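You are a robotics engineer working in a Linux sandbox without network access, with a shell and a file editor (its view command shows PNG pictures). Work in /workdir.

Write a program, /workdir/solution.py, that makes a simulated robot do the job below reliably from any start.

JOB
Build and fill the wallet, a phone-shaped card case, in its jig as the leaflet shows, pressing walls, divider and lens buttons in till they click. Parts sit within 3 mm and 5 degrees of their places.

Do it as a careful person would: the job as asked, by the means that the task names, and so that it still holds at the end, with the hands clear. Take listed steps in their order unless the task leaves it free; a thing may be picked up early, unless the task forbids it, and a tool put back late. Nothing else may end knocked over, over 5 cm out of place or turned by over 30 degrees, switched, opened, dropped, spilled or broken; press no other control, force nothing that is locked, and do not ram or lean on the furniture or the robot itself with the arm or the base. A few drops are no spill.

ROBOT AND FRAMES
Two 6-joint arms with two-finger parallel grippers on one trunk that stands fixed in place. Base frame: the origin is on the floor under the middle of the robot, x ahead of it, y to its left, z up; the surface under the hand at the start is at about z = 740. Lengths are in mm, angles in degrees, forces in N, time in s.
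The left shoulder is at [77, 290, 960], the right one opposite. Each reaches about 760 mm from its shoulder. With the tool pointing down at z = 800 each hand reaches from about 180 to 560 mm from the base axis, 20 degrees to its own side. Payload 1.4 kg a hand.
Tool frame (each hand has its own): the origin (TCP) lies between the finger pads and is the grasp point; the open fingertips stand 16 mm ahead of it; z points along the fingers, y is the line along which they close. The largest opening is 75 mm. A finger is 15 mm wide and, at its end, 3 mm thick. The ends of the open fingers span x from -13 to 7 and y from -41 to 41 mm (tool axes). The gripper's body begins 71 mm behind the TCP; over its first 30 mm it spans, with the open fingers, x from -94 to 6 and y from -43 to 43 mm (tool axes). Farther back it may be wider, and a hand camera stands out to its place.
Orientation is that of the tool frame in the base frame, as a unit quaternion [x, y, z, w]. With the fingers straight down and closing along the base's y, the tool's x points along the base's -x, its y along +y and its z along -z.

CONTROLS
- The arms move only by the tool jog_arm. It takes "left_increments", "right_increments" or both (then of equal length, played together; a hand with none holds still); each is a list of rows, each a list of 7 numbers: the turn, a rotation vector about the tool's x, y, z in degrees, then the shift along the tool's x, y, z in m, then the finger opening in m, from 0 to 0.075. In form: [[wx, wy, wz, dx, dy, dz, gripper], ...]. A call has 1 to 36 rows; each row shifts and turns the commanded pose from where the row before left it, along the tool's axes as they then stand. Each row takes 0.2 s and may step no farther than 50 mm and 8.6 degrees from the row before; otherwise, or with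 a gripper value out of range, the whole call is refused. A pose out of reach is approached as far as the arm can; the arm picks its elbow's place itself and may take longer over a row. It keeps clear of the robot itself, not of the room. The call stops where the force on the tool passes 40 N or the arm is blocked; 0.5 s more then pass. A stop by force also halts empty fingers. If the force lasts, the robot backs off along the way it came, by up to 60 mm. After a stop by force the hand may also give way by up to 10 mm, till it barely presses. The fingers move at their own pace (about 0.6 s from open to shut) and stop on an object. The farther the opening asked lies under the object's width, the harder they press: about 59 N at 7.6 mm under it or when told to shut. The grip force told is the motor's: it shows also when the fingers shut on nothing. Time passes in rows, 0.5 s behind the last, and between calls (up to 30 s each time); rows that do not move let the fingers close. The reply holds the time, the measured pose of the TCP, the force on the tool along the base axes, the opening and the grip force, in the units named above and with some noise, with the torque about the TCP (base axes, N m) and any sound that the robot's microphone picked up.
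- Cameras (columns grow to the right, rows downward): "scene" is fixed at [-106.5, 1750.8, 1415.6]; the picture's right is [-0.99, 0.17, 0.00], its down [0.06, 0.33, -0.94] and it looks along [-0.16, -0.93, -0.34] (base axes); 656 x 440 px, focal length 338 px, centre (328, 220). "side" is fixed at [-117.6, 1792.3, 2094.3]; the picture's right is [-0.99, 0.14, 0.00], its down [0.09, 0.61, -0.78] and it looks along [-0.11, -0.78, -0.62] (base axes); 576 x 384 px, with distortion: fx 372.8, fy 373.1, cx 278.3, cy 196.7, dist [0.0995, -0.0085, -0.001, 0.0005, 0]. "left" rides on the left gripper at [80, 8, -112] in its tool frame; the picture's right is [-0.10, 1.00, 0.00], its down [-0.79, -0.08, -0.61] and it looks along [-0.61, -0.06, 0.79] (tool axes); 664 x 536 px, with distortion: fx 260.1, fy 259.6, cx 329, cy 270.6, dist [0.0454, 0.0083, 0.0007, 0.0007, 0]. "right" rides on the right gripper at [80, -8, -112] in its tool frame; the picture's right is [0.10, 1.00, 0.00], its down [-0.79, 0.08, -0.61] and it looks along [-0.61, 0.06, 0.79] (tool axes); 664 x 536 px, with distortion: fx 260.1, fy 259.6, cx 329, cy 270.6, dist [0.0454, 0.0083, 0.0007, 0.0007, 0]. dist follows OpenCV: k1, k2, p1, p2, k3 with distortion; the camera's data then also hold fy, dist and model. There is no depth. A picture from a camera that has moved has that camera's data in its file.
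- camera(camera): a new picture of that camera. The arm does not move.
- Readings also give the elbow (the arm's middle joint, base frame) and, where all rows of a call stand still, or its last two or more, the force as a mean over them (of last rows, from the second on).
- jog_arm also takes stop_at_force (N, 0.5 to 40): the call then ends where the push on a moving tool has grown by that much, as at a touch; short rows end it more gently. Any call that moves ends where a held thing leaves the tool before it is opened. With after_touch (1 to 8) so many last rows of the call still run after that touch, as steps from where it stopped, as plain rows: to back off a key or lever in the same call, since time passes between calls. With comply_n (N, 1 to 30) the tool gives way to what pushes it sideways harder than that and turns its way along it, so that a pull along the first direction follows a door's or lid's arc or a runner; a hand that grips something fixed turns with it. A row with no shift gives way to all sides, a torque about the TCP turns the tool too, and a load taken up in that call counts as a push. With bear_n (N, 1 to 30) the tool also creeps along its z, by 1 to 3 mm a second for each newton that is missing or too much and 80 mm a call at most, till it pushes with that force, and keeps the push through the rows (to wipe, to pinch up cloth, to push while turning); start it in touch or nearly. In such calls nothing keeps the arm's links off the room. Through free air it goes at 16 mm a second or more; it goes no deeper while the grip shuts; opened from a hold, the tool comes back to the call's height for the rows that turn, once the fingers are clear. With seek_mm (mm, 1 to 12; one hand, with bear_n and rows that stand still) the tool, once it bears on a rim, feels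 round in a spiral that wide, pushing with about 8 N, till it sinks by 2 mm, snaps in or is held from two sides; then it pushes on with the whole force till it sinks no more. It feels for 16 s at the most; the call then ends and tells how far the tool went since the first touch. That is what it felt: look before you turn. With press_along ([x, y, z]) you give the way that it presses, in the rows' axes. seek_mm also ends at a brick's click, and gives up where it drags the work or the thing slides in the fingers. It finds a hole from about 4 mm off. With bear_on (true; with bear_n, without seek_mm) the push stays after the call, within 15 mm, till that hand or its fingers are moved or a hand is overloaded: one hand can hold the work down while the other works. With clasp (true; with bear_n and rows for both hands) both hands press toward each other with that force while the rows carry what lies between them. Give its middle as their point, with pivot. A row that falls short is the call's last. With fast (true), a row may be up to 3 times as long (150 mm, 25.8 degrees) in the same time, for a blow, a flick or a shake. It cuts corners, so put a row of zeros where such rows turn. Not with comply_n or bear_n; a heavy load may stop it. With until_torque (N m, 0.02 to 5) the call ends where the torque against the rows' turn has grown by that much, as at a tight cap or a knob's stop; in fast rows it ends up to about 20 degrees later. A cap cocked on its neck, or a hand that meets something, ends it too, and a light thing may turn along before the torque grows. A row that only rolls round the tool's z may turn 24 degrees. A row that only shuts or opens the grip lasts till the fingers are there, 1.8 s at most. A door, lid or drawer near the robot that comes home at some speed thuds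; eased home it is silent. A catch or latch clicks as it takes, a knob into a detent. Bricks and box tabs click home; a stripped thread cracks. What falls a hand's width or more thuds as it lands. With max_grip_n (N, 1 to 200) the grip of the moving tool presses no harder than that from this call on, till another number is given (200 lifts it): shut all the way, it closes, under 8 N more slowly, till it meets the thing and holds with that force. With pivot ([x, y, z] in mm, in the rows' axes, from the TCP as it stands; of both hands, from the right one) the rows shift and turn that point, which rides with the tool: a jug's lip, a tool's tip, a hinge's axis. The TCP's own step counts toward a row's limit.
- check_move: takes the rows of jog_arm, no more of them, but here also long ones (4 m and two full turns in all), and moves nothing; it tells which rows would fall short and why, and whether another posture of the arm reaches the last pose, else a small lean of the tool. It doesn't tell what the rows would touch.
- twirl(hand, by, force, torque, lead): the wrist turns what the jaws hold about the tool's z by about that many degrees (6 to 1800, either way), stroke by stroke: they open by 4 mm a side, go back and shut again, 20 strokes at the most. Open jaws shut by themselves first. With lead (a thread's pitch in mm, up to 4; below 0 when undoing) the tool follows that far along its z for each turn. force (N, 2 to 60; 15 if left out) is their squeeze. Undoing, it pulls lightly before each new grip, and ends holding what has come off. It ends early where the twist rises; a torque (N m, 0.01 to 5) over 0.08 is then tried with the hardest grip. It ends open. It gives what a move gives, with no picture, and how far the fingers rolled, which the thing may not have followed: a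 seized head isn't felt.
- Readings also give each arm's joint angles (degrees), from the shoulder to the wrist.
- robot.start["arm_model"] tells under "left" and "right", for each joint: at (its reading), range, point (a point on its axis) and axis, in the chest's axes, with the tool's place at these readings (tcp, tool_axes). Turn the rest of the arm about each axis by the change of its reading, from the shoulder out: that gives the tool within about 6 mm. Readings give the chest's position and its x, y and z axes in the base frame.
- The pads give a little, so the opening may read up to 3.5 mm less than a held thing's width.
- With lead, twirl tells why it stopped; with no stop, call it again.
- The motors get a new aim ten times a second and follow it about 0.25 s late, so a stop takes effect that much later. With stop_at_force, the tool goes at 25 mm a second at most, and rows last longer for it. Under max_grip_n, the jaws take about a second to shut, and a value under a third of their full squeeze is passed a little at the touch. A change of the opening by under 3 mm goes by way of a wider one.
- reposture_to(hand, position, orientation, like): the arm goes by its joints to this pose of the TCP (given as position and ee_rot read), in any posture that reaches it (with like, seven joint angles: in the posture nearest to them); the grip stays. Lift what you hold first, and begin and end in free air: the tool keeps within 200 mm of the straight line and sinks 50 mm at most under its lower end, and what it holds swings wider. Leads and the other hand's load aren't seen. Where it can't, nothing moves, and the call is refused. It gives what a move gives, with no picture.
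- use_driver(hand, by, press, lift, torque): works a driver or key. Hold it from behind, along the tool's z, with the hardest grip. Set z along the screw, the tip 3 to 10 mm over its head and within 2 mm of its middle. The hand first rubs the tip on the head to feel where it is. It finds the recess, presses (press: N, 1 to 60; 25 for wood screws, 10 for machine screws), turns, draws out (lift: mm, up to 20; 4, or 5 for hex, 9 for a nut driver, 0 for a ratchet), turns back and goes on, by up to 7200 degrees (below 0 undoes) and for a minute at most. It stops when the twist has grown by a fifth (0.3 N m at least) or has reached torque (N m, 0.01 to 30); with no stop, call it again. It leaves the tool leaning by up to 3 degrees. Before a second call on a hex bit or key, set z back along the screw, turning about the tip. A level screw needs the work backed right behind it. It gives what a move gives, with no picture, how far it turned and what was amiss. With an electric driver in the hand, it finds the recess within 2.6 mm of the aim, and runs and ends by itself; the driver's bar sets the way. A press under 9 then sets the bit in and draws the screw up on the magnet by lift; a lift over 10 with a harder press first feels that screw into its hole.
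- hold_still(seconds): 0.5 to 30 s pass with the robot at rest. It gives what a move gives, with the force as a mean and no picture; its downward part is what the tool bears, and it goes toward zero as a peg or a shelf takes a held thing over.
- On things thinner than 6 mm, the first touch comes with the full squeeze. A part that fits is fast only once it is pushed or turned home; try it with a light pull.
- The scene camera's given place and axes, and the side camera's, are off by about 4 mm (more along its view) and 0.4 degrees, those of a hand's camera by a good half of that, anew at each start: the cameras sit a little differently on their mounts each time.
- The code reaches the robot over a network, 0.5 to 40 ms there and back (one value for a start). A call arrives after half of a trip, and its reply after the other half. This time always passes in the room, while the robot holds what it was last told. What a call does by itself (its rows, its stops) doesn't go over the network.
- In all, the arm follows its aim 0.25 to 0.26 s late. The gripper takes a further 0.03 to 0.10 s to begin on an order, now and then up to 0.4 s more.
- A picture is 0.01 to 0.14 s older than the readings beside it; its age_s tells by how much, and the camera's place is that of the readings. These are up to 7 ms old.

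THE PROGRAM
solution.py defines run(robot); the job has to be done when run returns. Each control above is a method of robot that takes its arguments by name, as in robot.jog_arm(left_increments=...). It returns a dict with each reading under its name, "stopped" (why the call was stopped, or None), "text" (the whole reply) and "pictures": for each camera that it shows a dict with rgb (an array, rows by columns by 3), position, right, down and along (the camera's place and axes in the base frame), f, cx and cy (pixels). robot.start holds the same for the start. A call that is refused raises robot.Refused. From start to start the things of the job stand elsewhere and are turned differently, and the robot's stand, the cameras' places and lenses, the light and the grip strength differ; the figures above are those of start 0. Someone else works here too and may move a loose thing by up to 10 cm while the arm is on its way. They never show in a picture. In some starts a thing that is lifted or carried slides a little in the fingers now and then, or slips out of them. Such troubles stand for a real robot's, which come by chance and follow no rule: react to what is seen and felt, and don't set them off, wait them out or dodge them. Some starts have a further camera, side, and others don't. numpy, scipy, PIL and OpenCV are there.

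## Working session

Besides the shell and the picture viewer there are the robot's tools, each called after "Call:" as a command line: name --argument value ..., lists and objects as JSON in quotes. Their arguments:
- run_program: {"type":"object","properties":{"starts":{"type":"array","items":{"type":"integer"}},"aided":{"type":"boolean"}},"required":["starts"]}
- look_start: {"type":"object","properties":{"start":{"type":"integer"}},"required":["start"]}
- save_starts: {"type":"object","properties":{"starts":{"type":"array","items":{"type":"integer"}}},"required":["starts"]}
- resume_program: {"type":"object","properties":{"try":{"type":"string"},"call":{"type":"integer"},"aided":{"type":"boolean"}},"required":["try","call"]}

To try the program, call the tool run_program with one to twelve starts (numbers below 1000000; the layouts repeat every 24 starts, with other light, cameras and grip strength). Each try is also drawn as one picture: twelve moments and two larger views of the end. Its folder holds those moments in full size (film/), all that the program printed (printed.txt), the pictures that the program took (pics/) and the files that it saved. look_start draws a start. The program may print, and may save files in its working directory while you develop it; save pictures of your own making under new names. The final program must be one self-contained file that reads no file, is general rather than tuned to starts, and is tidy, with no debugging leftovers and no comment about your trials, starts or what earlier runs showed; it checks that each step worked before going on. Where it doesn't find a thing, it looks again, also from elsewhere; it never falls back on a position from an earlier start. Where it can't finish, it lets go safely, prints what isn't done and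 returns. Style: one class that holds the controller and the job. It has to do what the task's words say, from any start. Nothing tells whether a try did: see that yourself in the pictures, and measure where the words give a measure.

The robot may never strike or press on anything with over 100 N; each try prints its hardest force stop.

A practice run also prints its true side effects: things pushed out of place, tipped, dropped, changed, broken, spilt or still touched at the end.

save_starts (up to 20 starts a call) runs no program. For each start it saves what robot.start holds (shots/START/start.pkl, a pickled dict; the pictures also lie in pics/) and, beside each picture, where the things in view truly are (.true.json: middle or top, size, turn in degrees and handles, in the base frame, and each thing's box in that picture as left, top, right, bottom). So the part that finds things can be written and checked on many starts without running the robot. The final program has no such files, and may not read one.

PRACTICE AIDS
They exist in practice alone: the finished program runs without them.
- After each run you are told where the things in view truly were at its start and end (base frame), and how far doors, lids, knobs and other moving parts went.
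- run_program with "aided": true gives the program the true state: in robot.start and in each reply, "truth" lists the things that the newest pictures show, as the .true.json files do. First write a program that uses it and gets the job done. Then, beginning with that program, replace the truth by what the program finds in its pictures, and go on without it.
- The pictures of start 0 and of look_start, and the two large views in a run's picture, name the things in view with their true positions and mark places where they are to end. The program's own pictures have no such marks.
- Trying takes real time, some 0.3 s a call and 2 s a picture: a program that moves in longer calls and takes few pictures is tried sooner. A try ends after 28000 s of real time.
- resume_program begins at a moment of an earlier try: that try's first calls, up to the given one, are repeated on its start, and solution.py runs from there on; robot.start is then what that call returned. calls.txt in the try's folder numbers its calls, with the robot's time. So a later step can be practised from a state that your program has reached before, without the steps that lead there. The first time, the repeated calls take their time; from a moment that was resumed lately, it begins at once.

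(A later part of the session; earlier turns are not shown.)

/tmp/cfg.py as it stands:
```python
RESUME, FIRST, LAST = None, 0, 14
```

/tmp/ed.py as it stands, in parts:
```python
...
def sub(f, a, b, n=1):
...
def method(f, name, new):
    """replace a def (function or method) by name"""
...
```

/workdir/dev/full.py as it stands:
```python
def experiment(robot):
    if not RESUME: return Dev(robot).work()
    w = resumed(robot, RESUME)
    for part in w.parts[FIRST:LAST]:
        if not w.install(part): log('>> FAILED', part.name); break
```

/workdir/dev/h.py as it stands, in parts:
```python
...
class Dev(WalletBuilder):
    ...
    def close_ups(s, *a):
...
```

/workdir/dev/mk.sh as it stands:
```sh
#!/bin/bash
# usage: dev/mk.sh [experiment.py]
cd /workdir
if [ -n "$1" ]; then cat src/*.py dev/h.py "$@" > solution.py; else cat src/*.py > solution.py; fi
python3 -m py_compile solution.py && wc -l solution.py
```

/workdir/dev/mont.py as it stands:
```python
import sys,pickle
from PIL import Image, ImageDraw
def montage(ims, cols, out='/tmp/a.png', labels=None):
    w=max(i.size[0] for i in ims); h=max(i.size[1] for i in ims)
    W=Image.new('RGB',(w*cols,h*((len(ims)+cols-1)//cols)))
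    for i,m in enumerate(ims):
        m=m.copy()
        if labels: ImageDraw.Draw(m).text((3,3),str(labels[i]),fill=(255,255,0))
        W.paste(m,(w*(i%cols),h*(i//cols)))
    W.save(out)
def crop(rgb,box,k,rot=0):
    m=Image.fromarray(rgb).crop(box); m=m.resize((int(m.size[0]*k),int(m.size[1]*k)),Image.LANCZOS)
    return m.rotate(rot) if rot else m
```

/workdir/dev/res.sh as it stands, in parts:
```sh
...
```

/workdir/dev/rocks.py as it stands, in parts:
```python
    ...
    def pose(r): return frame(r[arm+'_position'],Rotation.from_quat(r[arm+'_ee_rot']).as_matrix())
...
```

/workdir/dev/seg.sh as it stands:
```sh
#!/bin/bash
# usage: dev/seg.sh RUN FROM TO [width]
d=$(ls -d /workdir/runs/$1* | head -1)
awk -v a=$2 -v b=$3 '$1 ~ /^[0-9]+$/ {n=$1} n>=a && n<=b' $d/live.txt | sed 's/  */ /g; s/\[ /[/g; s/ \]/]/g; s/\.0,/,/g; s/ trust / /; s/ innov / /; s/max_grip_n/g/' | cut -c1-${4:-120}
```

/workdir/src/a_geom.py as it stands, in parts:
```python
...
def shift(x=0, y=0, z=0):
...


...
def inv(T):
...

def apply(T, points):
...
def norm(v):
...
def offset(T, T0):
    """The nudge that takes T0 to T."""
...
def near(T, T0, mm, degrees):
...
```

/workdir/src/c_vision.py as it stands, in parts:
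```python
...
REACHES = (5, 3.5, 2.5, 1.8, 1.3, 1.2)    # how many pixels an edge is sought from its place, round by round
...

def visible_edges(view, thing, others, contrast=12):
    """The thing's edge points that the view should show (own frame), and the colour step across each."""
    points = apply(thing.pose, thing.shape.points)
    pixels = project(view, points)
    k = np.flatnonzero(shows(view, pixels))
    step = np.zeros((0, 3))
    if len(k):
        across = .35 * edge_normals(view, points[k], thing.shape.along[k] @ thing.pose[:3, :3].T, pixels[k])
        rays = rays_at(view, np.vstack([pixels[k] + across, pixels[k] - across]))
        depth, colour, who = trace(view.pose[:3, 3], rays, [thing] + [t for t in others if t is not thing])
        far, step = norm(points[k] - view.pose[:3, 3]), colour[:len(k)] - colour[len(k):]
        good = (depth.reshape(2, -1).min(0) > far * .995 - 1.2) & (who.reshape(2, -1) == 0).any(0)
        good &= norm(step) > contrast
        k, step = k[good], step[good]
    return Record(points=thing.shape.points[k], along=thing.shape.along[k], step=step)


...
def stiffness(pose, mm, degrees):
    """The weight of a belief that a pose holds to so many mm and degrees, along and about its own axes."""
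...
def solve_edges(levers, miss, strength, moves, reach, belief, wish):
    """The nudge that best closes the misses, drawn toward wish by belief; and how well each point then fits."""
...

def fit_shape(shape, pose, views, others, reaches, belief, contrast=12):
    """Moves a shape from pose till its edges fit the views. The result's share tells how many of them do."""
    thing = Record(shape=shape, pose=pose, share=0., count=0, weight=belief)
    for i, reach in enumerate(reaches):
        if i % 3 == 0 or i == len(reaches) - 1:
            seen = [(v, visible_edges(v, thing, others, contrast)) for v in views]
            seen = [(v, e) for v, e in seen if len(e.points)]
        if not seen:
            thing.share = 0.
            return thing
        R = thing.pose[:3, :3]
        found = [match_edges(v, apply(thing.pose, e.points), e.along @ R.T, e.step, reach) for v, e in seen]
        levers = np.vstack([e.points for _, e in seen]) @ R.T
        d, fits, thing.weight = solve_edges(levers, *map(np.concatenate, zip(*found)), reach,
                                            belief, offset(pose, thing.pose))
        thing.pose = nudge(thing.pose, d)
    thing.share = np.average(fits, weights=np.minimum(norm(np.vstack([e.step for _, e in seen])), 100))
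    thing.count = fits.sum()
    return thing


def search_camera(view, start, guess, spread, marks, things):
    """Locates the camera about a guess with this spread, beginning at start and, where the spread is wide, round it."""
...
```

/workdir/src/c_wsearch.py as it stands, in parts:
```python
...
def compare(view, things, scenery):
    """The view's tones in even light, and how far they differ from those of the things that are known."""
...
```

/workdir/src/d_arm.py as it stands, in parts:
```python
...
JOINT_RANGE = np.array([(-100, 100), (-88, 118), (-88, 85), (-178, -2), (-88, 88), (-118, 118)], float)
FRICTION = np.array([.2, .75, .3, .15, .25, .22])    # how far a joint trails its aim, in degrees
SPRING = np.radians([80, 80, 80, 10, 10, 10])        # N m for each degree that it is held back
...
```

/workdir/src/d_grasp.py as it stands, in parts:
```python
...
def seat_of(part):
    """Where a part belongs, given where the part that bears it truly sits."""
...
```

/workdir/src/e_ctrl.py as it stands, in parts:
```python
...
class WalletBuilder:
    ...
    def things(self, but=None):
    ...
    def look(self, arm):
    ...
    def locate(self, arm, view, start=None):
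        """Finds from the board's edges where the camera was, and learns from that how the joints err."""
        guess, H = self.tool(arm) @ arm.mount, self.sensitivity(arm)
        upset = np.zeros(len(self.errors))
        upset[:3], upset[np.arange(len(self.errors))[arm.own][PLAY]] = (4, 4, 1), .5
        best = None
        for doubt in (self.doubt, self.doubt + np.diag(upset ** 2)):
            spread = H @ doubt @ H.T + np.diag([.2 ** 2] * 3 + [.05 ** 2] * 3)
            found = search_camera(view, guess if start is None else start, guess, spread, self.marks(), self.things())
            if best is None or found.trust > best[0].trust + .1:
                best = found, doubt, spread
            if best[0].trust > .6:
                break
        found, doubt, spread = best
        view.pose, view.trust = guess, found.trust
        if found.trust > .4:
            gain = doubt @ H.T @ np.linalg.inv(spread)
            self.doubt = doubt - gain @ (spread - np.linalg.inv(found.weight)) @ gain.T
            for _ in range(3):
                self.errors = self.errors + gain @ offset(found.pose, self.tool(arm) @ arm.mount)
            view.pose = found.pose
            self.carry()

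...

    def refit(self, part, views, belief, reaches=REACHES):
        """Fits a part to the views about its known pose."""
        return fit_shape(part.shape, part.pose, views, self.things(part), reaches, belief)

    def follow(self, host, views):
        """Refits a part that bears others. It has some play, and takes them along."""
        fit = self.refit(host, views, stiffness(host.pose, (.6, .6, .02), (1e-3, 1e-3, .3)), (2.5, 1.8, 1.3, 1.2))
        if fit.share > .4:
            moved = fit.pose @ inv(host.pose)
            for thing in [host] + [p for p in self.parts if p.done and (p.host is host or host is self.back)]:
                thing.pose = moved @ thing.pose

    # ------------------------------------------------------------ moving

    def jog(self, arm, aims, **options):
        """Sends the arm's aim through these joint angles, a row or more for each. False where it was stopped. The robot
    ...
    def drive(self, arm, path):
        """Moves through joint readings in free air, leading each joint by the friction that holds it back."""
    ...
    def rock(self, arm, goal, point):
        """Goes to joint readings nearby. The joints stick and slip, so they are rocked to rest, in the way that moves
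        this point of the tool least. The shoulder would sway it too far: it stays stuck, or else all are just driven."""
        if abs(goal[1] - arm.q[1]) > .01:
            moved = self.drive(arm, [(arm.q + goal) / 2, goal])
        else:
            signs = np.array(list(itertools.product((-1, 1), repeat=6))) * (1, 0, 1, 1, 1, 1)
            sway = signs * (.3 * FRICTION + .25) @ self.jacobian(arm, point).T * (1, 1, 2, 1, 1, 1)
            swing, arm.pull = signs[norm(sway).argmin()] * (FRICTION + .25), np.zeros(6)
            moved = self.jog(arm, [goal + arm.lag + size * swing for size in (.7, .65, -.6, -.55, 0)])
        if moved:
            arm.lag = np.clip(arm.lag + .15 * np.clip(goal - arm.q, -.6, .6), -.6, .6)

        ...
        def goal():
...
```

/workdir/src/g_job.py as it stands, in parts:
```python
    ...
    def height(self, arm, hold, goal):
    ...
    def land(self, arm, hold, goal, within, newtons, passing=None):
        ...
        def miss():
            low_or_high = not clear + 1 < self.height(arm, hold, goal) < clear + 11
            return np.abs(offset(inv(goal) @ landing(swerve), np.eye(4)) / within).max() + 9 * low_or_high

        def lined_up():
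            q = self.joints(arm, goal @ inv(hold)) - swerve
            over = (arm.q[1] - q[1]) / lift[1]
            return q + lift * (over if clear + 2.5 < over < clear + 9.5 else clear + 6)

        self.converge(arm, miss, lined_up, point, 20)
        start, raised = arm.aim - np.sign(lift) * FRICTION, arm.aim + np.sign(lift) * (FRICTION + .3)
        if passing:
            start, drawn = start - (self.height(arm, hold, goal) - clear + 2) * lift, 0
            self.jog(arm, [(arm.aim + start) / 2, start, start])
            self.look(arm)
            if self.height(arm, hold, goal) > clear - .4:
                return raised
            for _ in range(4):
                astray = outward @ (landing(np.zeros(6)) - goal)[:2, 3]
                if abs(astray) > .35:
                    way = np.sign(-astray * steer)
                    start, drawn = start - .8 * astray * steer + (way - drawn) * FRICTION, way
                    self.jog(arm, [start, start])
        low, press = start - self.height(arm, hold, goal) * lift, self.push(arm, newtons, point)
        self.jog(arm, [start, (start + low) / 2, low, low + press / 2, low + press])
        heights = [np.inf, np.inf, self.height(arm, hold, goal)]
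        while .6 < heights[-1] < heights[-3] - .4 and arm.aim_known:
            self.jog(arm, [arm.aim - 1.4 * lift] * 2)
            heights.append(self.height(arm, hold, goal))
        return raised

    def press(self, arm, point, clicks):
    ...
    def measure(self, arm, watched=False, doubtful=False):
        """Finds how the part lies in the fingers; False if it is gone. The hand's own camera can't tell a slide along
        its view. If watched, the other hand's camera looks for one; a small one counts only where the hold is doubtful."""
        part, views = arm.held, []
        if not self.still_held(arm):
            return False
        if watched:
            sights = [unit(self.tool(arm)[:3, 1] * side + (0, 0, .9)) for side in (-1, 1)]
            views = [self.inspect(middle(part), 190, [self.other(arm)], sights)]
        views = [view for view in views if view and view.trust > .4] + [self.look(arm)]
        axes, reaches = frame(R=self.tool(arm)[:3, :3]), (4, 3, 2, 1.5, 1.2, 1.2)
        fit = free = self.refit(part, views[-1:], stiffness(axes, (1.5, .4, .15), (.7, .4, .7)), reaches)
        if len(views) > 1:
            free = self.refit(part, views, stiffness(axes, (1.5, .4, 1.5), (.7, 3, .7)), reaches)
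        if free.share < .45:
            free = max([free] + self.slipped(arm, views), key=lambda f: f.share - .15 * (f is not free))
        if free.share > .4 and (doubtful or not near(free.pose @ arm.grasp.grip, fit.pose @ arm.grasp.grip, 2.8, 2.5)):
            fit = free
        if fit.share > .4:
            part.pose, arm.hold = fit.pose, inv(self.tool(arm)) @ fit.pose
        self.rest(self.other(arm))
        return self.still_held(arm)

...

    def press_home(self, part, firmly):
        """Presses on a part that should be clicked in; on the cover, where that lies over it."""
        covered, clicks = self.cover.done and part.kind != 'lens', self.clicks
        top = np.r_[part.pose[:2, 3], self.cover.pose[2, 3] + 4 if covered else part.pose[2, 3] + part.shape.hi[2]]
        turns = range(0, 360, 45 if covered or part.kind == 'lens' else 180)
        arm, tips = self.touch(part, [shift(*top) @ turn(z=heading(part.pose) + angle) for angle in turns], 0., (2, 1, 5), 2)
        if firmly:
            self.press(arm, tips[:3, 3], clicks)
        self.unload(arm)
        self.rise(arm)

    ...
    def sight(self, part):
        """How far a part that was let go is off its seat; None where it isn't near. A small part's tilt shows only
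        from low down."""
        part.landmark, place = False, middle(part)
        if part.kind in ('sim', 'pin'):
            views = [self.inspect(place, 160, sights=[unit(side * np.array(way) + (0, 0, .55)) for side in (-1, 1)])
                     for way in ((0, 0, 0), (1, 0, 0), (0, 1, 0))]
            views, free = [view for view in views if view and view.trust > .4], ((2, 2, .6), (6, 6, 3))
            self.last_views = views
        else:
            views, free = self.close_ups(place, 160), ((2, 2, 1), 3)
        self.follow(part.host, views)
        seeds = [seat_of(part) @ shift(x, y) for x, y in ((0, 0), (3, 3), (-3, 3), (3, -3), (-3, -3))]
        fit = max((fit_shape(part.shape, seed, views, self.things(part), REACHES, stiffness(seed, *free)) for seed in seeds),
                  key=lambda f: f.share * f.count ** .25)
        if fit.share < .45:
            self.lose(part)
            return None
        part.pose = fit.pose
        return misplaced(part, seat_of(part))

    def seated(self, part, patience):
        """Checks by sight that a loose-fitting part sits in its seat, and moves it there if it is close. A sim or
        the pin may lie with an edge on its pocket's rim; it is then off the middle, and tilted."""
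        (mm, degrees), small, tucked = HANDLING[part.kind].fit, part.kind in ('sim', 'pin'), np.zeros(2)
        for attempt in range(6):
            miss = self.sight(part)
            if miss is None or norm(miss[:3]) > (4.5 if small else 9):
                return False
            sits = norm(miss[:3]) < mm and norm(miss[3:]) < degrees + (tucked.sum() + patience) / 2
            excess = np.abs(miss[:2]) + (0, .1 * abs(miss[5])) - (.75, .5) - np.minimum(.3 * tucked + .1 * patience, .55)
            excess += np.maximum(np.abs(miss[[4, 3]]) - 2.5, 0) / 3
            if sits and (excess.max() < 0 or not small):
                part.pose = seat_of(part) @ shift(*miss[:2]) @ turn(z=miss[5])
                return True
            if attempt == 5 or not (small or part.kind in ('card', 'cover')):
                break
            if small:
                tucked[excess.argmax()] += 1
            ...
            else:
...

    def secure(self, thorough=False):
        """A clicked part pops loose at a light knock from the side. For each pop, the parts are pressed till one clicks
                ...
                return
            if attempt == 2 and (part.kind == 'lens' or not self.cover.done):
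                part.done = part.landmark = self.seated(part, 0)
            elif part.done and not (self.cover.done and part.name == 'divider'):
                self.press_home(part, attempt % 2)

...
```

```bash
cd /workdir; cat > /tmp/p.py <<'EOF'
exec(open('/workdir/dev/ed.py').read())
sub('src/c_vision.py','''def fit_shape(shape, pose, views, others, reaches, belief, contrast=12):
    """Moves a shape from pose till its edges fit the views. The result's share tells how many of them do."""
    thing = Record(shape=shape, pose=pose, share=0., count=0, weight=belief)
    for i, reach in enumerate(reaches):
        if i % 3 == 0 or i == len(reaches) - 1:
            seen = [(v, visible_edges(v, thing, others, contrast)) for v in views]
''','''def fit_shape(shape, pose, views, others, reaches, belief, load=()):
    """Moves a shape from pose, with the things that it bears, till the edges fit the views. The result's share tells
    how many of them do."""
    thing, borne = Record(shape=shape, pose=pose, share=0., count=0), []
    for view, part in itertools.product(views, load):
        edges, T = visible_edges(view, part, [thing, *others]), inv(pose) @ part.pose
        borne.append((view, Record(points=apply(T, edges.points), along=edges.along @ T[:3, :3].T, step=edges.step)))
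    for i, reach in enumerate(reaches):
        if i % 3 == 0 or i == len(reaches) - 1:
            seen = [(v, visible_edges(v, thing, others)) for v in views] + borne
''')
sub('src/c_vision.py','''        d, fits, thing.weight = solve_edges(levers, *map(np.concatenate, zip(*found)), reach,
                                            belief, offset(pose, thing.pose))''','''        d, fits, _ = solve_edges(levers, *map(np.concatenate, zip(*found)), reach, belief, offset(pose, thing.pose))''')
sub('src/c_vision.py','def visible_edges(view, thing, others, contrast=12):','def visible_edges(view, thing, others):')
sub('src/c_vision.py','norm(step) > contrast','norm(step) > 12')
sub('src/e_ctrl.py','''    def refit(self, part, views, belief, reaches=REACHES):
        """Fits a part to the views about its known pose."""
        return fit_shape(part.shape, part.pose, views, self.things(part), reaches, belief)
''','''    def refit(self, part, views, belief, reaches=REACHES, load=()):
        """Fits a part to the views about its known pose."""
        return fit_shape(part.shape, part.pose, views, self.things(part), reaches, belief, load)
''')
method('src/e_ctrl.py','follow','''
    def follow(self, host, views):
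        """Refits a part that bears others. It has some play, and takes them along."""
        load = [part for part in self.parts if part.done and (part.host is host or host is self.back)]
        fit = self.refit(host, views, stiffness(host.pose, (.6, .6, .02), (1e-3, 1e-3, .3)), (2.5, 1.8, 1.3, 1.2),
                         [part for part in load if part.landmark])
        if fit.share > .4:
            moved = fit.pose @ inv(host.pose)
            for thing in [host] + load:
                thing.pose = moved @ thing.pose
''')
sub('src/e_ctrl.py','''        best = None
        for doubt in (self.doubt, self.doubt + np.diag(upset ** 2)):
            spread = H @ doubt @ H.T + np.diag([.2 ** 2] * 3 + [.05 ** 2] * 3)
            found = search_camera(view, guess if start is None else start, guess, spread, self.marks(), self.things())
            if best is None or found.trust > best[0].trust + .1:
                best = found, doubt, spread
            if best[0].trust > .6:
                break
''','''        best, wide = None, self.doubt + np.diag(upset ** 2)
        for doubt, marks, enough in ((self.doubt, self.marks(), .6), (wide, self.marks(), .4), (wide, [self.board], 0)):
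            spread = H @ doubt @ H.T + np.diag([.2 ** 2] * 3 + [.05 ** 2] * 3)
            found = search_camera(view, guess if start is None else start, guess, spread, marks, self.things())
            if best is None or found.trust > best[0].trust + .1:
                best = found, doubt, spread
            if best[0].trust > enough:
                break
''')
sub('src/e_ctrl.py','moved = self.drive(arm, [(arm.q + goal) / 2, goal])','moved = self.drive(arm, [arm.q + share * (goal - arm.q) for share in (.4, .7, .9, 1)])')
sub('src/f_find.py','''        views = [view for view in views if view and view.trust > .4]
        comparisons = [compare(view, self.things(part), self.scenery) for view in views]
''','''        views = [view for view in views if view and view.trust > .4]
        if not views:
            return Record(merit=0.)
        comparisons = [compare(view, self.things(part), self.scenery) for view in views]
''')
sub('src/d_arm.py','[.2, .75, .3,','[.2, .85, .3,')
sub('src/g_job.py','clear + 1 < self.height(arm, hold, goal) < clear + 11','clear + 2 < self.height(arm, hold, goal) < clear + 13')
sub('src/g_job.py','(over if clear + 2.5 < over < clear + 9.5 else clear + 6)','(over if clear + 3.5 < over < clear + 11 else clear + 8)')
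sub('src/g_job.py','''        start, raised = arm.aim - np.sign(lift) * FRICTION, arm.aim + np.sign(lift) * (FRICTION + .3)
        if passing:
            start, drawn = start - (self.height(arm, hold, goal) - clear + 2) * lift, 0
            self.jog(arm, [(arm.aim + start) / 2, start, start])
            self.look(arm)
            if self.height(arm, hold, goal) > clear - .4:
                return raised
''','''        start, raised = arm.aim - np.sign(lift) * FRICTION, arm.aim + np.sign(lift) * (FRICTION + .5)
        if passing:
            low = start - (self.height(arm, hold, goal) - clear + 2) * lift
            self.jog(arm, [start, (start + low) / 2, low, low])
            self.look(arm)
            if not self.sink(arm, hold, shift(z=clear - 1) @ goal, lift):
                return raised
            start, drawn = arm.aim, 0
''')
sub('src/g_job.py','''        heights = [np.inf, np.inf, self.height(arm, hold, goal)]
        while .6 < heights[-1] < heights[-3] - .4 and arm.aim_known:
            self.jog(arm, [arm.aim - 1.4 * lift] * 2)
            heights.append(self.height(arm, hold, goal))
        return raised
''','''        self.sink(arm, hold, shift(z=.6) @ goal, lift)
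        return raised

    def sink(self, arm, hold, goal, lift):
        """Lowers the aim step by step till a frame on the tool is down at a goal. False where it stops short of that."""
        heights = [np.inf, np.inf, self.height(arm, hold, goal)]
        while 0 < heights[-1] < heights[-3] - .4 and arm.aim_known:
            self.jog(arm, [arm.aim - 1.4 * lift] * 2)
            heights.append(self.height(arm, hold, goal))
        return heights[-1] < .5
''')
sub('src/g_job.py','views, free = self.close_ups(place, 160), ((2, 2, 1), 3)','views, free = self.close_ups(place, 220 if part is self.cover else 160), ((2, 2, 1), 3)')
sub('src/g_job.py','''        covered, clicks = self.cover.done and part.kind != 'lens', self.clicks
''','''        covered, clicks = self.covered() and part.kind != 'lens', self.clicks
''')
sub('src/g_job.py','''    def press_home(self''','''    def covered(self):
        return self.cover.pose is not None and near(self.cover.pose, seat_of(self.cover), 9, 9)

    def press_home(self''')
sub('src/g_job.py',"(part.kind == 'lens' or not self.cover.done)","(part.kind == 'lens' or not self.covered())")
sub('src/g_job.py',"not (self.cover.done and part.name == 'divider')","not (self.covered() and part.name == 'divider')")
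sub('src/g_job.py','''        for attempt in range(6):
            miss = self.sight(part)
''','''        for attempt in range(6):
            if part is self.cover:
                self.secure()
            miss = self.sight(part)
''')
EOF
python3 /tmp/p.py; grep -n "contrast\|\.weight" src/*.py dev/h.py; grep KEEP runs/034_start0/live.txt | tr '\n' ' '; echo; grep KEEP runs/034_start11/live.txt | tr '\n' ' '
```

```text
src/c_vision.py:144:        d, fits, view.weight = solve_edges(points - view.pose[:3, 3], miss, strength, -moves, reach,
src/e_ctrl.py:124:            self.doubt = doubt - gain @ (spread - np.linalg.inv(found.weight)) @ gain.T
KEEP k0 37 KEEP k1 110 KEEP k2 187 KEEP k3 280 KEEP k4 328 KEEP k5 359 KEEP k6 391 KEEP k7 424 KEEP k8 459 KEEP k9 639 KEEP k10 677 KEEP k11 733 
KEEP k0 36 KEEP k1 84 KEEP k2 159 KEEP k3 232 KEEP k4 286 KEEP k5 314 KEEP k6 391 KEEP k7 442 KEEP k8 474 KEEP k9 547 KEEP k10 578 KEEP k11 636 
```

```bash
cd /workdir; cat dev/planall.py dev/truthy.py dev/lib.py; dev/mk.sh dev/full.py /tmp/cfg.py
```

```text
import sys
exec(open('/workdir/dev/truthy.py').read())
for n in eval(sys.argv[1]):
    w=world(n); out=[]; t0=time.time()
    for p in w.parts:
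        if p.pose is not None:
            s=''
            for k in range(4):
                way=w.plan_to_seat(p); b=p if way.cost==np.inf else (way.take.blockers+way.put.blockers+[None])[0]
                if b is None: s+='%s%s%.0f'%(way.arm.name[0],'H' if way.second else '',way.cost); break
                pk=w.plan_parking(b); s+='(%d:%.0f)'%([x is b for x in w.parts].index(True),pk.cost)
                if pk.cost==np.inf: break
                b.pose,b.on_stand=pk.put.goal,False
            out.append(s)
        else: out.append('?')
        p.pose,p.done,p.on_stand=p.seat,True,False
    print(n,w.errors[:2].astype(int),' '.join(out),'%.0fs'%(time.time()-t0),flush=True)
exec(open('/workdir/dev/lib.py').read())
NAMES={'divider':'divider','far long wall':'long wall','near long wall':'long wall','grey end wall':'grey end','white end wall':'white end','far lens':'lens','near lens':'lens'}
def world(n):
    S=start_of(n); w=WalletBuilder(Fake(S)); T=truth_of(n)
    b=[t for t in T if 'board' in t['name']][0]; w.errors[:3]=*b['centre'][:2],b['yaw']; used=[]
    for p in w.parts:
        if p.name not in NAMES: continue
        ts=[t for t in T if NAMES[p.name] in t['name'] and not any(t is u for u in used)]
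        if not ts: continue
        t=ts[0]; used.append(t); c=apply(inv(w.board_pose()),t['centre']); mid=(p.shape.lo+p.shape.hi)/2
        yaw=t['yaw']+90+(90 if t['size'][1]>t['size'][0] else 0)+(180 if 'grey' in p.name else 0)
        att=turn(x=90) if t['tilt']>55 else np.eye(4)
        p.pose=resting(p.shape,shift(*c)@turn(z=yaw)@att@shift(*-mid),[x for x in w.things(p) if getattr(x,'on_stand',True)],(0 if p.kind=='strip' else .5,.5)); p.truth=t
    return w
import glob,pickle,json,time,os
exec(compile("".join(open(f).read() for f in sorted(glob.glob("/workdir/src/*.py"))),"src","exec"))
exec(open('/workdir/dev/mont.py').read())
np.set_printoptions(suppress=True,linewidth=200,precision=2)
def overlay(view,things,others,k=2,c=None,w=100,gam=.7):
    im=np.array(Image.fromarray(np.clip((view.rgb/255.)**gam*255,0,255).astype(np.uint8)).resize([int(x*k) for x in view.size],Image.LANCZOS))
    for i,t in enumerate(things):
        e=visible_edges(view,t,others)
        for p in (project(view,apply(t.pose,e.points))+.5)*k-.5:
            cv2.circle(im,(int(round(p[0]*8)),int(round(p[1]*8))),5,[(255,0,0),(0,255,0),(0,255,255)][i%3],-1,cv2.LINE_AA,3)
    im=Image.fromarray(im)
    return im if c is None else im.crop([int(k*x) for x in (c[0]-w,c[1]-w*.75,c[0]+w,c[1]+w*.75)])
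class Fake:
    def __init__(s,start): s.start=start; s.pic=None
    def camera(s,camera): return s.pic or s.start
def start_of(n): return pickle.load(open(f'/workdir/shots/{n}/start.pkl','rb'))
def truth_of(n):
    T={}
    for f in glob.glob(f'/workdir/shots/{n}/pics/*.true.json'):
        for t in json.load(open(f))['things']: T[t['name'],tuple(t['centre'])]=t
    return list(T.values())
def load_run(run):
    d=glob.glob(f'/workdir/runs/{run}*')[0]
    S,C=pickle.load(open(d+'/calls.pkl','rb'))
    fs=[f for f in sorted(glob.glob(d+'/pics/*.png'),key=lambda f:int(os.path.basename(f).split('_')[0])) if not os.path.basename(f).startswith('000')]
    class Lazy(dict):
        def __missing__(s,k): return np.array(Image.open(s['file']).convert('RGB'))
    for c in S.get('pictures',{}): S['pictures'][c]=Lazy(S['pictures'][c],file=f'{d}/pics/000_{c}.png')
    cams=[c for c in C if c[0]=='camera']
    for c,f in zip(cams,fs[-len(cams):]):
        h=c[1]['camera']; c[2]['pictures'][h]=Lazy(c[2]['pictures'][h],file=f)
    return d,S,C
class Replay:
    class Refused(Exception): pass
    def __init__(s,run): s.dir,s.start,s.C=load_run(run); s.i=0; s.stop=10**9
    def __getattr__(s,name):
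        def call(**kw):
            if s.i>=min(s.stop,len(s.C)): raise StopIteration
            c=s.C[s.i]; s.i+=1
            assert c[0]==name,(s.i,c[0],name)
            return c[2]
        return call
def revive(d):
    v=Record(**d); v.image=cv2.GaussianBlur(v.rgb.astype(np.float32),(0,0),.6); return v
def shown(run,name): return [revive(d) for d in pickle.load(open(glob.glob(f'/workdir/runs/{run}*')[0]+f'/show_{name}.pkl','rb'))]
def unpack(d):
    d=dict(d); d['rgb']=cv2.imdecode(d.pop('png'),1); d['hidden']=cv2.imdecode(d.pop('hid'),0); return revive(d)
SURVEYS=[0,1,2,4,6,7,8,9,11,12,15,23]
def survey_of(n):
    D=pickle.load(open(glob.glob(f'/workdir/runs/*_start{n}/survey.pkl')[-1],'rb'))
    w=WalletBuilder(Fake(start_of(n))); w.errors[:3]=D['board']
    D['views']=[unpack(v) for v in D['survey']]; D['first']=[unpack(v) for v in D['first']]
    return w,D
def state(path):
    w=WalletBuilder.__new__(WalletBuilder); d,n=pickle.load(open('/workdir/runs/'+path+'.pkl','rb')); w.__dict__.update(d)
    for p, q in zip(w.parts, make_parts(w.back)): p.shape, p.seat = q.shape, q.seat
    return w
2157 solution.py
```

```bash
cd /workdir; OMP_NUM_THREADS=1 nohup nice -n 15 python3 dev/planall.py "list(range(24))" > /tmp/planall.txt 2>&1 &
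```

```text
(no output)
```

Call:
run_program --starts '[8,4]' --aided true

```text
start 8: the program ran to its end; ended at 882 s after 449 calls; force stops 0; side effects: none; picture: runs/035_start8/film.png
truly, at the start (base frame, mm): sim pocket insert middle [609.0, 55.0, 759.0], turned 0.0 degrees; red sim card middle [437.0, 110.0, 756.0], turned -90.0 degrees; green sim card middle [437.0, 55.0, 756.0], turned -90.0 degrees; orange eject pin middle [437.0, -3.0, 757.0], turned -90.0 degrees; yellow travel card middle [433.0, -195.0, 756.0], turned -90.0 degrees; purple travel card middle [513.0, -195.0, 756.0], turned -90.0 degrees; blue wallet cover middle [605.0, -148.0, 761.0], turned -90.0 degrees; long wall strip middle [663.0, 96.0, 745.0], turned 88.0 degrees; long wall strip middle [550.0, 187.0, 755.0], turned -97.0 degrees; white end wall middle [347.0, 41.0, 744.0], turned 27.0 degrees; grey end wall middle [590.0, 336.0, 755.0], turned -47.0 degrees; divider strip middle [390.0, 174.0, 750.0], turned 116.0 degrees; black lens button middle [393.0, -83.0, 748.0], turned 134.0 degrees; black lens button middle [453.0, 204.0, 754.0], turned 92.0 degrees; slotted wallet back middle [525.0, 55.0, 751.0], turned -90.0 degrees; wallet parts board middle [525.0, 55.0, 748.0], turned -90.0 degrees
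truly, at the end (base frame, mm): sim pocket insert middle [526.0, 0.0, 754.0], turned -90.0 degrees; red sim card middle [543.0, 2.0, 756.0], turned -90.0 degrees; green sim card middle [524.0, 2.0, 756.0], turned -90.0 degrees; orange eject pin middle [506.0, 1.0, 757.0], turned -90.0 degrees; yellow travel card middle [433.0, -195.0, 756.0], turned -90.0 degrees; purple travel card middle [513.0, -195.0, 756.0], turned -90.0 degrees; blue wallet cover middle [605.0, -148.0, 761.0], turned -90.0 degrees; long wall strip middle [669.0, 96.0, 742.0], turned 88.0 degrees; long wall strip middle [550.0, 188.0, 755.0], turned -97.0 degrees; white end wall middle [347.0, 41.0, 744.0], turned 27.0 degrees; grey end wall middle [591.0, 335.0, 755.0], turned -47.0 degrees; divider strip middle [526.0, 24.0, 755.0], turned 90.0 degrees; black lens button middle [393.0, -83.0, 748.0], turned 136.0 degrees; black lens button middle [453.0, 204.0, 754.0], turned 92.0 degrees; slotted wallet back middle [526.0, 55.0, 751.0], turned -90.0 degrees
Not done: far long wall, near long wall, grey end wall, white end wall, yellow card, purple card, cover, far lens, near lens
calls 449 real 689 s in calls 466 s

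start 4: the program ran to its end; ended at 1688 s after 962 calls; force stops 0; side effects: wl lens1 is still touched; picture: runs/035_start4/film.png
truly, at the start (base frame, mm): sim pocket insert middle [609.0, -95.0, 759.0], turned 0.0 degrees; red sim card middle [437.0, -40.0, 756.0], turned -90.0 degrees; green sim card middle [437.0, -95.0, 756.0], turned -90.0 degrees; orange eject pin middle [437.0, -153.0, 757.0], turned -90.0 degrees; yellow travel card middle [433.0, -345.0, 756.0], turned -90.0 degrees; purple travel card middle [513.0, -345.0, 756.0], turned -90.0 degrees; blue wallet cover middle [605.0, -298.0, 761.0], turned -90.0 degrees; long wall strip middle [412.0, 41.0, 753.0], turned -167.0 degrees; long wall strip middle [363.0, -62.0, 750.0], turned -165.0 degrees; white end wall middle [544.0, 134.0, 757.0], turned -145.0 degrees; grey end wall middle [575.0, 226.0, 751.0], turned -169.0 degrees; black lens button middle [457.0, -461.0, 745.0], turned 114.0 degrees; black lens button middle [673.0, 19.0, 745.0], turned 76.0 degrees; wallet parts board middle [525.0, -95.0, 748.0], turned -90.0 degrees; slotted wallet back middle [525.0, -95.0, 751.0], turned -90.0 degrees
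truly, at the end (base frame, mm): sim pocket insert middle [526.0, -150.0, 754.0], turned -90.0 degrees; yellow travel card middle [526.0, -79.0, 754.0], turned -90.0 degrees; purple travel card middle [525.0, -79.0, 755.0], turned -90.0 degrees; blue wallet cover middle [526.0, -96.0, 765.0], turned -90.0 degrees; long wall strip middle [560.0, -96.0, 756.0], turned -90.0 degrees; long wall strip middle [492.0, -96.0, 756.0], turned 90.0 degrees; white end wall middle [526.0, -163.0, 756.0], turned -90.0 degrees; grey end wall middle [526.0, -29.0, 756.0], turned -90.0 degrees; black lens button middle [457.0, -461.0, 745.0], turned 114.0 degrees; black lens button middle [541.0, -157.0, 775.0], turned 59.0 degrees; wallet parts board middle [525.0, -95.0, 748.0], turned -90.0 degrees; slotted wallet back middle [526.0, -96.0, 751.0], turned -90.0 degrees; wallet leaflet middle [830.0, -33.0, 873.0], turned -88.0 degrees
options))
              ~~~~~~~~~~~~~~~~~~^^^^^^^^^^^^^^^^^^^^^^^^^^^^^^^^^^^^^^^^^^^^^^^^^^^^^^^^^^^^^^^^^^^^^^^^^^^^^^^^^^^^
  File "solution.py", line 2039, in call
    if len(s.calls) > s.limit: raise RuntimeError('CAP')
                               ^^^^^^^^^^^^^^^^^^^^^^^^^
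RuntimeError: CAP

calls 962 real 1454 s in calls 1219 s
```

```bash
cd /workdir; dev/res.sh 035 2500; cat /tmp/planall.txt | cut -c1-130
```

```text
== 035_start4
PARK 37 insert PARK 60 divider LOSE 97 insert at[0.5 -0.5 -2.1] sight138[0.3 -0.2 0.3|1 -0 -0]t0 DONE 138 insert
sight184[0.6 -0.3 0.3|1 0 -0]t0 DONE 184 red sim
sight214[1.2 -0.0 0.8|0 -4 -2]t3 TUCK 214 0 sight230[-0.5 -0.5 0.1|0 2 -1]t0 TUCK 230 1 sight247[-0.5 -0.3 0.2|2 2 -2]t0 DONE 247 green sim
sight282[-1.5 0.8 0.9|6 6 1]t10 TUCK 282 0 sight298[0.8 -0.6 -0.0|-1 -0 -2]t0 TUCK 298 1 sight315[0.6 -0.7 -0.2|-1 -0 -2]t0 TUCK 315 1 sight328[0.6 -0.7 -0.1|-1 1 -2]t0 DONE 328 eject pin
351 SNAP DONE 354 divider
397 SNAP DONE 404 far long wall
436 SNAP DONE 439 near long wall
470 SNAP DONE 473 grey end wall
PARK 477 white end wall 526 SNAP DONE 529 white end wall
sight554[-0.1 0.2 -0.1|0 0 0]t0 DONE 554 yellow card
sight588[0.4 -0.7 0.3|0 0 0]t0 DONE 588 purple card
REVIEW 588 sight595[-0.3 -0.2 0.0|1 1 -1]t0 sight602[-0.4 -0.5 0.1|-1 1 0]t0 sight609[0.8 -0.3 -0.2|-2 -2 -0]t0 at[0.5 1.3 1.2] 639 POP 642 SNAP at[-0.8 2.5 8.7] at[-0.3 1.0 1.1] sight657[-0.5 2.2 0.9|1 0 -1]t2 RUB 657 cover [0.49 -2.23] 662 POP PRESS 665 white end wall PRESS 673 grey end wall PRESS 681 near long wall PRESS 689 far long wall 695 SNAP sight701[0.0 0.4 -0.3|0 -0 -0]t0 DONE 701 cover
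at[3.6 -0.3 9.2] 780 POP at[4.3 0.0 9.0] at[4.3 0.8 9.0] at[5.1 -0.3 9.1] at[4.7 0.1 9.2] 869 SNAP 870 POP at[2.5 0.2 8.6] at[4.1 -0.8 8.6] at[4.5 0.2 9.3] at[4.9 -0.1 8.9] 952 SNAP n = s.n(); r = super().land(arm, hold, goal, *a); s.landed = goal if arm.held else None; log('land', n, s.n(), 'Fz', s.reply[arm.name + '_force'][2], 'clicks', s.clicks, s.pops, offset(inv(goal) @ s.tool(arm) @ hold, np.eye(4))[:3]) if len(s.calls) > s.limit: raise RuntimeError('CAP') RuntimeError: CAP
== 035_start8
at[-0.2 -0.4 -1.3] at[0.1 -0.3 -1.4] sight84[0.1 -0.2 0.1|0 0 0]t0 DONE 84 insert
sight118[1.3 -0.5 1.1|-1 -4 0]t4 TUCK 118 0 sight153[-0.6 -0.4 0.3|-0 0 1]t0 DONE 153 red sim
sight198[-0.0 -0.6 0.5|0 -2 -0]t0 TUCK 198 1 sight231[0.0 -0.6 0.2|1 2 -0]t0 DONE 231 green sim
sight271[-0.1 0.2 -0.3|-1 0 3]t0 TUCK 271 1 sight292[-0.3 -0.8 -0.1|-2 1 -1]t0 TUCK 292 1 sight307[-0.4 -0.8 -0.0|-3 1 -1]t0 TUCK 307 1 sight327[-0.3 -0.8 -0.2|-2 1 -1]t0 DONE 327 eject pin
365 SNAP 367 POP DONE 368 divider
PRESS 368 divider 374 SNAP took 412 False gap 15.8 PARK 416 far long wall PARK 420 far long wall PARK 424 far long wall PARK 428 far long wall PARK 432 far long wall PARK 436 far long wall PARK 440 far long wall PARK 444 far long wall PARK 448 far long wall FAILED 448 far long wall
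0 [525  55] (6:14)l18 l11 l9 l8 l13 l8 l6 l10 (8:16)r11 r15 r15 r9 r7 r6 16s
1 [425 -95] (5:8)r10 r3 r3 r3 r10 r4 lH16 (7:23)r13 (8:18)r8 r3 r3 r4 r3 r3 24s
2 [525 -95] (0:20)r11 r6 r5 r4 (4:inf) r11 (12:10)l12 r9 (8:16)r9 r5 r6 r7 r4 r14 23s
3 [375 -45] r9 r3 r3 r3 l12 r6 l5 l6 r10 r3 r3 r3 r2 r3 8s
4 [525 -95] (0:19)r10 r6 r5 r4 ? r11 r5 l12 (8:17)r9 r5 r6 r7 r4 l21 10s
5 [375 -45] r9 r3 r3 r3 r13 r15 (8:12)l5 l8 r7 r3 r3 r3 r3 r3 14s
6 [425 105] l11 l3 l3 l3 l12 lH19 l4 l5 l13 l6 r9 r6 r4 l3 12s
7 [475 -45] r18 r5 r4 r4 l14 r10 r6 l7 (8:14)r9 r5 r5 r5 r9 r6 16s
8 [525  55] l18 l11 l9 l8 l14 l22 l8 l9 r11 r15 r15 r9 l10 l6 8s
9 [525   5] (4:15)l21 r10 r8 r6 r13 l9 (8:17)l7 l11 r10 r11 r11 r8 r6 r5 25s
10 [425 105] l11 l3 l3 l3 l9 l5 l5 l4 l8 l6 r9 r6 l4 l4 12s
11 [475  55] l14 l7 l6 l5 l11 lH24 rH19 l6 l10 r9 r9 r7 l7 (13:inf) 26s
12 [475   5] (13:7)l16 r6 r5 r4 lH21 l9 l5 l14 r11 r6 r7 r6 r4 r4 11s
13 [375  55] (4:8)l10 l3 l3 l3 l8 (6:7)lH18 l4 l5 (8:11)l7 r4 r4 r4 l3 r11 32s
14 [375  55] (8:9)l10 l3 l3 l3 l9 l5 l4 r12 r7 r4 r4 r4 r3 l6 12s
15 [375 -95] r9 r3 r2 r2 r9 r7 r5 r7 l18 r3 r3 r3 r3 r7 7s
16 [375 105] l10 l3 l3 l3 l9 l6 rH15 l5 l7 l5 r6 r4 l3 l3 11s
17 [425 -95] (6:8)r10 r3 r3 r3 r10 r6 r4 r7 r10 r3 r3 r4 r2 r5 14s
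18 [375 -45] (8:8)r9 r3 r3 r3 r10 r8 l4 l5 r7 r3 r3 r3 r4 l4 13s
19 [425  55] l12 l4 l4 l4 l9 lH18 l5 l14 l15 r6 r6 r5 l4 r3 8s
20 [525  55] (8:16)l18 l11 l9 l8 l13 rH21 lH20 (7:19)l11 r11 r15 r15 r9 r8 r6 20s
21 [475 -45] r18 r5 r4 r4 lH27 l11 l6 l12 (12:7)l19 r5 r5 r5 r3 r5 10s
22 [425   5] r14 r4 r4 r3 (6:9)l11 l8 r4 r15 r7 r4 r4 r4 r3 r3 13s
23 [375  55] l10 l3 l3 l3 l10 l4 l4 l4 r9 r4 r4 r4 (12:33)r22 l3 16s
```

```bash
cd /workdir; dev/seg.sh 035_start4 701 790 125 | grep -v "jog . 5 " | head -70
```

```text
701 look r 0.72 [-0.18 -0.11 -0.38 0.08 -0.02 0.19]
 refit back 2 share 0.52 n 116 moved [-0.12 -0.08 0. 0. -0. 0.14]
>> follow 701 back [0.32 0.27 0.29]
>> sight 701 [0.03 0.37 -0.31 0.07 -0.1 -0.26] ([526, -95, 765.0], -90, 0)
>> DONE 701 cover ([526, -95, 765.0], -90, 0) clock 1281.3
KEEP k12 701
702 jog r 17 tip [256.28 -289.29 950.1] F [1.1 0.4 0.2] gap 9.8 0.1 
703 jog l 18 tip [-116.43 131.58 804.27] F [-3.6 2.1 -0.3] gap 10.0 0.0 
704 look l 0.79 [1.28 -1.13 0.77 -0.05 -0.02 -0.19]
705 jog l 9 tip [-107.57 134.91 800.41] F [-5.2 3.6 -0.1] gap 10.0 0.2 
706 look l 0.92 [-2.23 -0.93 -1.26 -0.22 0.19 0.39]
>> find 706 far lens 2 0.60/0.55 lean 0 [-115. 147. 746.] ([673, 19, 745.0], 76, 0)
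>> TAKE 706 far lens left cost 16.8 open 30 26 grip [0. 0. 2.] tilt 45 
707 jog l 11 tip [-113.06 145.31 768.9] F [-0.1 -0.5 0.9] gap 30.0 0.0 
708 look l 0.89 [0.92 -0.71 1.28 0.18 -0.05 -0.12]
 refit far lens 1 share 0.74 n 40 moved [0.08 0.26 -0.01 0.18 -0.05 -0.]
709 jog l 4 tip [-113.44 146.23 755.77] F [-4. 1.8 0.2] gap 30.0 0.1 
710 look l 0.83 [-0.03 -0.26 0.2 0.05 -0.03 -0.06]
725 look l 0.80 [-0.92 0.22 -0.2 -0.02 -0.07 0.05]
727 look l 0.82 [0.3 -0.28 -0.14 0.01 0.03 -0.06]
 converge True 17 0.80
728 jog l 1 {'g': 6} tip [-113.66 149.29 754.64] F [-0.7 0.6 -0.2] gap 15.8 5.5 
729 jog l 1 {'g': 35} tip [-113.39 149.19 754.65] F [-0.8 -0.9 0.6] gap 15.4 31.2 
730 jog l 6 tip [-113.57 149.09 773.19] F [-0.6 1.1 -1.6] gap 15.4 31.3 
731 look l 0.93 [0.29 -0.54 -0.7 -0.07 0.04 -0.01]
 refit far lens 1 share 0.34 n 18 moved [-0.13 0.21 0.11 -0.06 -0.12 -0.]
>> measure 731 True changed [-8.81 -0.03 -3.98 -0.1 16.13 0.14]
>> took 731 True gap 15.4 [-6.55 -0.03 -3.23 -0.1 16.57 0.14]
732 jog l 14 tip [56.48 9.96 787.24] F [-1.1 1.8 1.2] gap 15.4 30.9 
733 jog r 15 tip [127.94 45.19 846.24] F [-2.8 -1. -0.6] gap 9.8 0.1 
734 look r 0.58 [-0.8 -0.7 0.64 -0.15 0.34 -0.02]
735 look l 0.56 [-0.15 -1.55 -0.81 -0.03 0.32 -0.01]
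 refit far lens 1 share 0.50 n 7 moved [0.1 0.06 0.21 -0.05 -0.05 0.]
 refit far lens 2 share 0.35 n 10 moved [0.25 0.23 0.24 0.34 -0.42 -0.]
736 jog r 15 tip [254.16 -288.23 948.26] F [0.5 0.2 -0.1] gap 9.8 0.0 
>> measure 736 True True False changed [-0.24 -0.03 -0. 0.03 -0. -0.06]
737 look l 0.53 [-0.18 0.01 -0.01 0.01 0.01 0.03]
 refit cover 1 share 0.41 n 91 moved [0.18 -0.11 -0. -0. -0. -0.04]
>> follow 737 cover [0.53 0.52 -0.01]
743 look l 0.51 [-0.67 1.02 0.53 0.09 -0.01 0.05]
745 look l 0.51 [-0.46 0.73 0.19 0.02 -0.05 0.07]
753 look l 0.51 [0.16 -0.47 -0.22 -0.04 -0.03 -0.07]
 converge True 16 0.77
755 jog l 2 tip [57.98 12.8 780.31] F [-0.7 0.2 5.1] gap 15.2 30.4 
756 jog l 2 tip [57.92 12.55 780.21] F [-2.7 1.3 6.6] gap 15.2 30.2 
>> land 737 756 Fz 6.6 clicks 7 2 [2.46 -1.03 5.59]
757 look l 0.61 [0.3 1.26 3.56 0.41 -0.14 -0.]
>> at [3.57 -0.34 9.16 0.09 -1.38 -0.]
 refit cover 1 share 0.24 n 28 moved [0.02 0.28 0. -0. 0. -0.09]
>> follow 757 cover [0.53 0.52 -0.01]
758 jog l 2 tip [57.44 16.09 789.18] F [0.6 -0.5 -2.] gap 15.2 30.1 
779 look l 0.66 [-0.17 -1.05 -2.8 -0.21 0.19 -0.01]
 converge False 21 2.17
781 jog l 2 tip [58.66 12.95 780.11] F [-2.7 2.1 8.5] gap 15.2 30.4 
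782 jog l 2 tip [58.08 13.72 780.5] F [-0.4 0. 6.2] gap 15.2 30.3 
>> land 758 782 Fz 6.2 clicks 7 3 [3.4 -0.31 5.87]
783 look l 0.65 [0.41 0.89 3.16 0.22 -0.17 -0.04]
>> at [4.32 0.03 9.04 -0.06 -1.25 -0.]
 refit cover 1 share 0.22 n 26 moved [-0.01 0.69 0. -0. 0. -0.15]
>> follow 783 cover [0.53 0.52 -0.01]
784 jog l 2 tip [58.67 14.1 788.78] F [1.2 -1.4 -1.1] gap 15.2 30.1 
```

```bash
cd /workdir; dev/seg.sh 035_start8 376 416 125
```

```text
376 jog l 7 tip [30.1 0.11 788.14] F [-0.3 -0.1 -2.1] gap 0.0 39.4 
KEEP k5 376
377 jog l 11 tip [-50.05 117.37 809.57] F [-0.4 -0.3 0.1] gap 9.9 0.1 
378 look l 0.65 [-3.26 -0.41 3.25 0.09 0.01 -0.03]
379 jog l 9 tip [-40.97 118.31 809.99] F [-3.2 1.1 0.9] gap 9.9 0.0 
380 look l 0.91 [3.07 0.41 -0.98 0.18 -0.21 -0.22]
>> find 380 far long wall 2 0.84/0.70 lean 8 [-41. 139. 745.] ([663, 96, 745.0], 88, 0)
>> TAKE 380 far long wall left cost 21.8 open 11 13 grip [16. 0. 2.2] tilt 15 
381 jog l 18 tip [-51.18 137.51 768.14] F [-3.3 0.1 1.3] gap 10.9 0.1 
382 look l 0.61 [-0.47 -0.12 0.98 -0.06 -0.2 -0.01]
 refit far long wall 1 share 0.63 n 48 moved [0.27 -0.32 0.01 0.07 -0.06 -0.19]
383 jog l 4 tip [-51.67 140.18 758.79] F [3.5 -1.6 -0.3] gap 10.9 0.0 
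384 look l 0.61 [-0.45 -0.17 -0.4 -0.09 -0.07 0.01]
385 jog l 5 tip [-53.62 138.37 752.75] F [-2.6 0.4 0.7] gap 10.9 0.1 
386 jog l 5 tip [-53.7 138.05 748.92] F [0.9 -0.2 0.1] gap 10.9 0.1 
387 jog l 5 tip [-52.39 137.9 748.87] F [0. 0.2 -0.3] gap 10.9 0.0 
388 jog l 5 tip [-52.06 135.7 748.9] F [-1.7 0.5 -0.4] gap 10.9 0.1 
389 jog l 5 tip [-52.76 136.55 748.39] F [-3.3 0.7 1.8] gap 10.9 0.0 
390 jog l 5 tip [-51.47 137.74 753.86] F [-8.6 1.2 1.4] gap 10.9 0.1 
391 jog l 5 tip [-52.18 137.74 753.33] F [-2.8 0.5 0.6] gap 10.9 0.1 
392 jog l 5 tip [-51.47 135.81 748.92] F [0.2 0.2 -0.5] gap 10.9 0.1 
393 jog l 5 tip [-51.57 136.47 749.68] F [6.7 -0.6 -1.5] gap 10.9 0.1 
394 jog l 5 tip [-52.73 136.26 750.14] F [-2.5 0.8 0.8] gap 10.9 0.2 
395 jog l 5 tip [-51.17 137.69 752.71] F [1.5 0.5 0.1] gap 10.9 0.0 
396 jog l 5 tip [-51.56 137.92 752.79] F [2.2 0.2 -0.4] gap 10.9 0.0 
397 jog l 5 tip [-51.79 139.23 753.32] F [5.8 -0.9 -1.1] gap 10.9 0.2 
398 jog l 5 tip [-51.54 136.01 748.97] F [4.8 -0.6 -0.7] gap 10.9 0.0 
399 jog l 5 tip [-51.26 137.06 749.22] F [8. -0.4 -1.4] gap 10.9 0.0 
400 jog l 5 tip [-52.48 137.4 753.] F [-7.2 1.3 1.5] gap 10.9 0.0 
401 jog l 5 tip [-51.27 136.23 748.65] F [-2.3 1.3 0.7] gap 10.9 0.1 
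402 jog l 5 tip [-51.85 137.62 752.07] F [4.8 -1.1 -1.3] gap 10.9 0.0 
403 jog l 5 tip [-52.13 136.51 748.68] F [0.8 -0.4 0.7] gap 10.9 0.1 
404 jog l 5 tip [-51.3 136.09 748.61] F [-1.1 0.2 1.5] gap 10.9 0.0 
405 jog l 5 tip [-51.92 138.09 756.61] F [-3.3 0. 1.3] gap 10.9 0.0 
406 jog l 5 tip [-51.55 136.12 751.98] F [-4. 1.2 0.6] gap 10.9 0.1 
407 jog l 5 tip [-52.27 136.94 749.91] F [-0.5 -1. -0.3] gap 10.9 0.0 
408 look l 0.43 [-0.66 -1.76 -2.78 -0.38 0.14 -0.15]
409 jog l 5 tip [-51.55 139.14 757.33] F [-3.9 2.1 0.5] gap 10.9 0.1 
410 look l 0.46 [0.25 1.61 2.95 0.22 -0.35 0.21]
 converge False 26 16.15
411 jog l 1 tip [-50.79 140.65 760.38] F [-3.6 0.4 1.] gap 15.8 0.0 
412 jog l 7 tip [-51.46 140.58 785.78] F [3.4 -1.1 -0.9] gap 15.8 0.1 
>> took 412 False gap 15.8 
413 jog l 17 tip [-36.68 124.94 802.52] F [5.1 -1.5 0.] gap 9.9 0.0 
414 look l 0.91 [0.71 -0.5 0.95 0.12 0.02 -0.07]
415 jog l 9 tip [-43.8 125.04 802.4] F [2.4 -1.6 -0.4] gap 9.9 0.1 
416 look l 0.68 [-0.39 -1.49 1.53 0.34 0.04 -0.23]
>> find 416 far long wall 2 0.89/0.77 lean 85 [-41. 144. 742.] ([669, 96, 742.0], 88, 90)
>> PARK 416 far long wall
```

```bash
cd /workdir; cat dev/fits.py dev/pic.py; python3 dev/fits.py 035_start4 708,731,735; cp /tmp/a.png /tmp/b.png; python3 dev/pic.py 035_start4 727,731,734,757
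```

```text
import sys,glob,os
exec(open('/workdir/dev/mont.py').read())
d=sys.argv[1] if sys.argv[1].startswith('/') else glob.glob(f'/workdir/runs/{sys.argv[1]}*')[0]+'/fits'
fs=sorted(glob.glob(d+'/*.jpg'),key=lambda f:[int(x) for x in os.path.basename(f)[:-4].split('_')])
if len(sys.argv)>2:
    keep=set()
    for t in sys.argv[2].split(','):
        a=[int(x) for x in t.split('-')]; keep|=set(range(a[0],a[-1]+1))
    fs=[f for f in fs if int(os.path.basename(f)[:4]) in keep]
montage([Image.open(f) for f in fs[:16]],min(4,len(fs))); print(len(fs))
exec(open('/workdir/dev/lib.py').read())
import sys
d,S,C=load_run(sys.argv[1]); ims=[]
for n in sys.argv[2].split(','):
    c=C[int(n)-1-int(sys.argv[3] if len(sys.argv)>3 else 0)]; im=c[2]['pictures'][c[1]['camera']]['rgb']; ims.append(Image.fromarray(((im/255.)**.7*255).astype(np.uint8)))
montage(ims,min(2,len(ims)))
4
```

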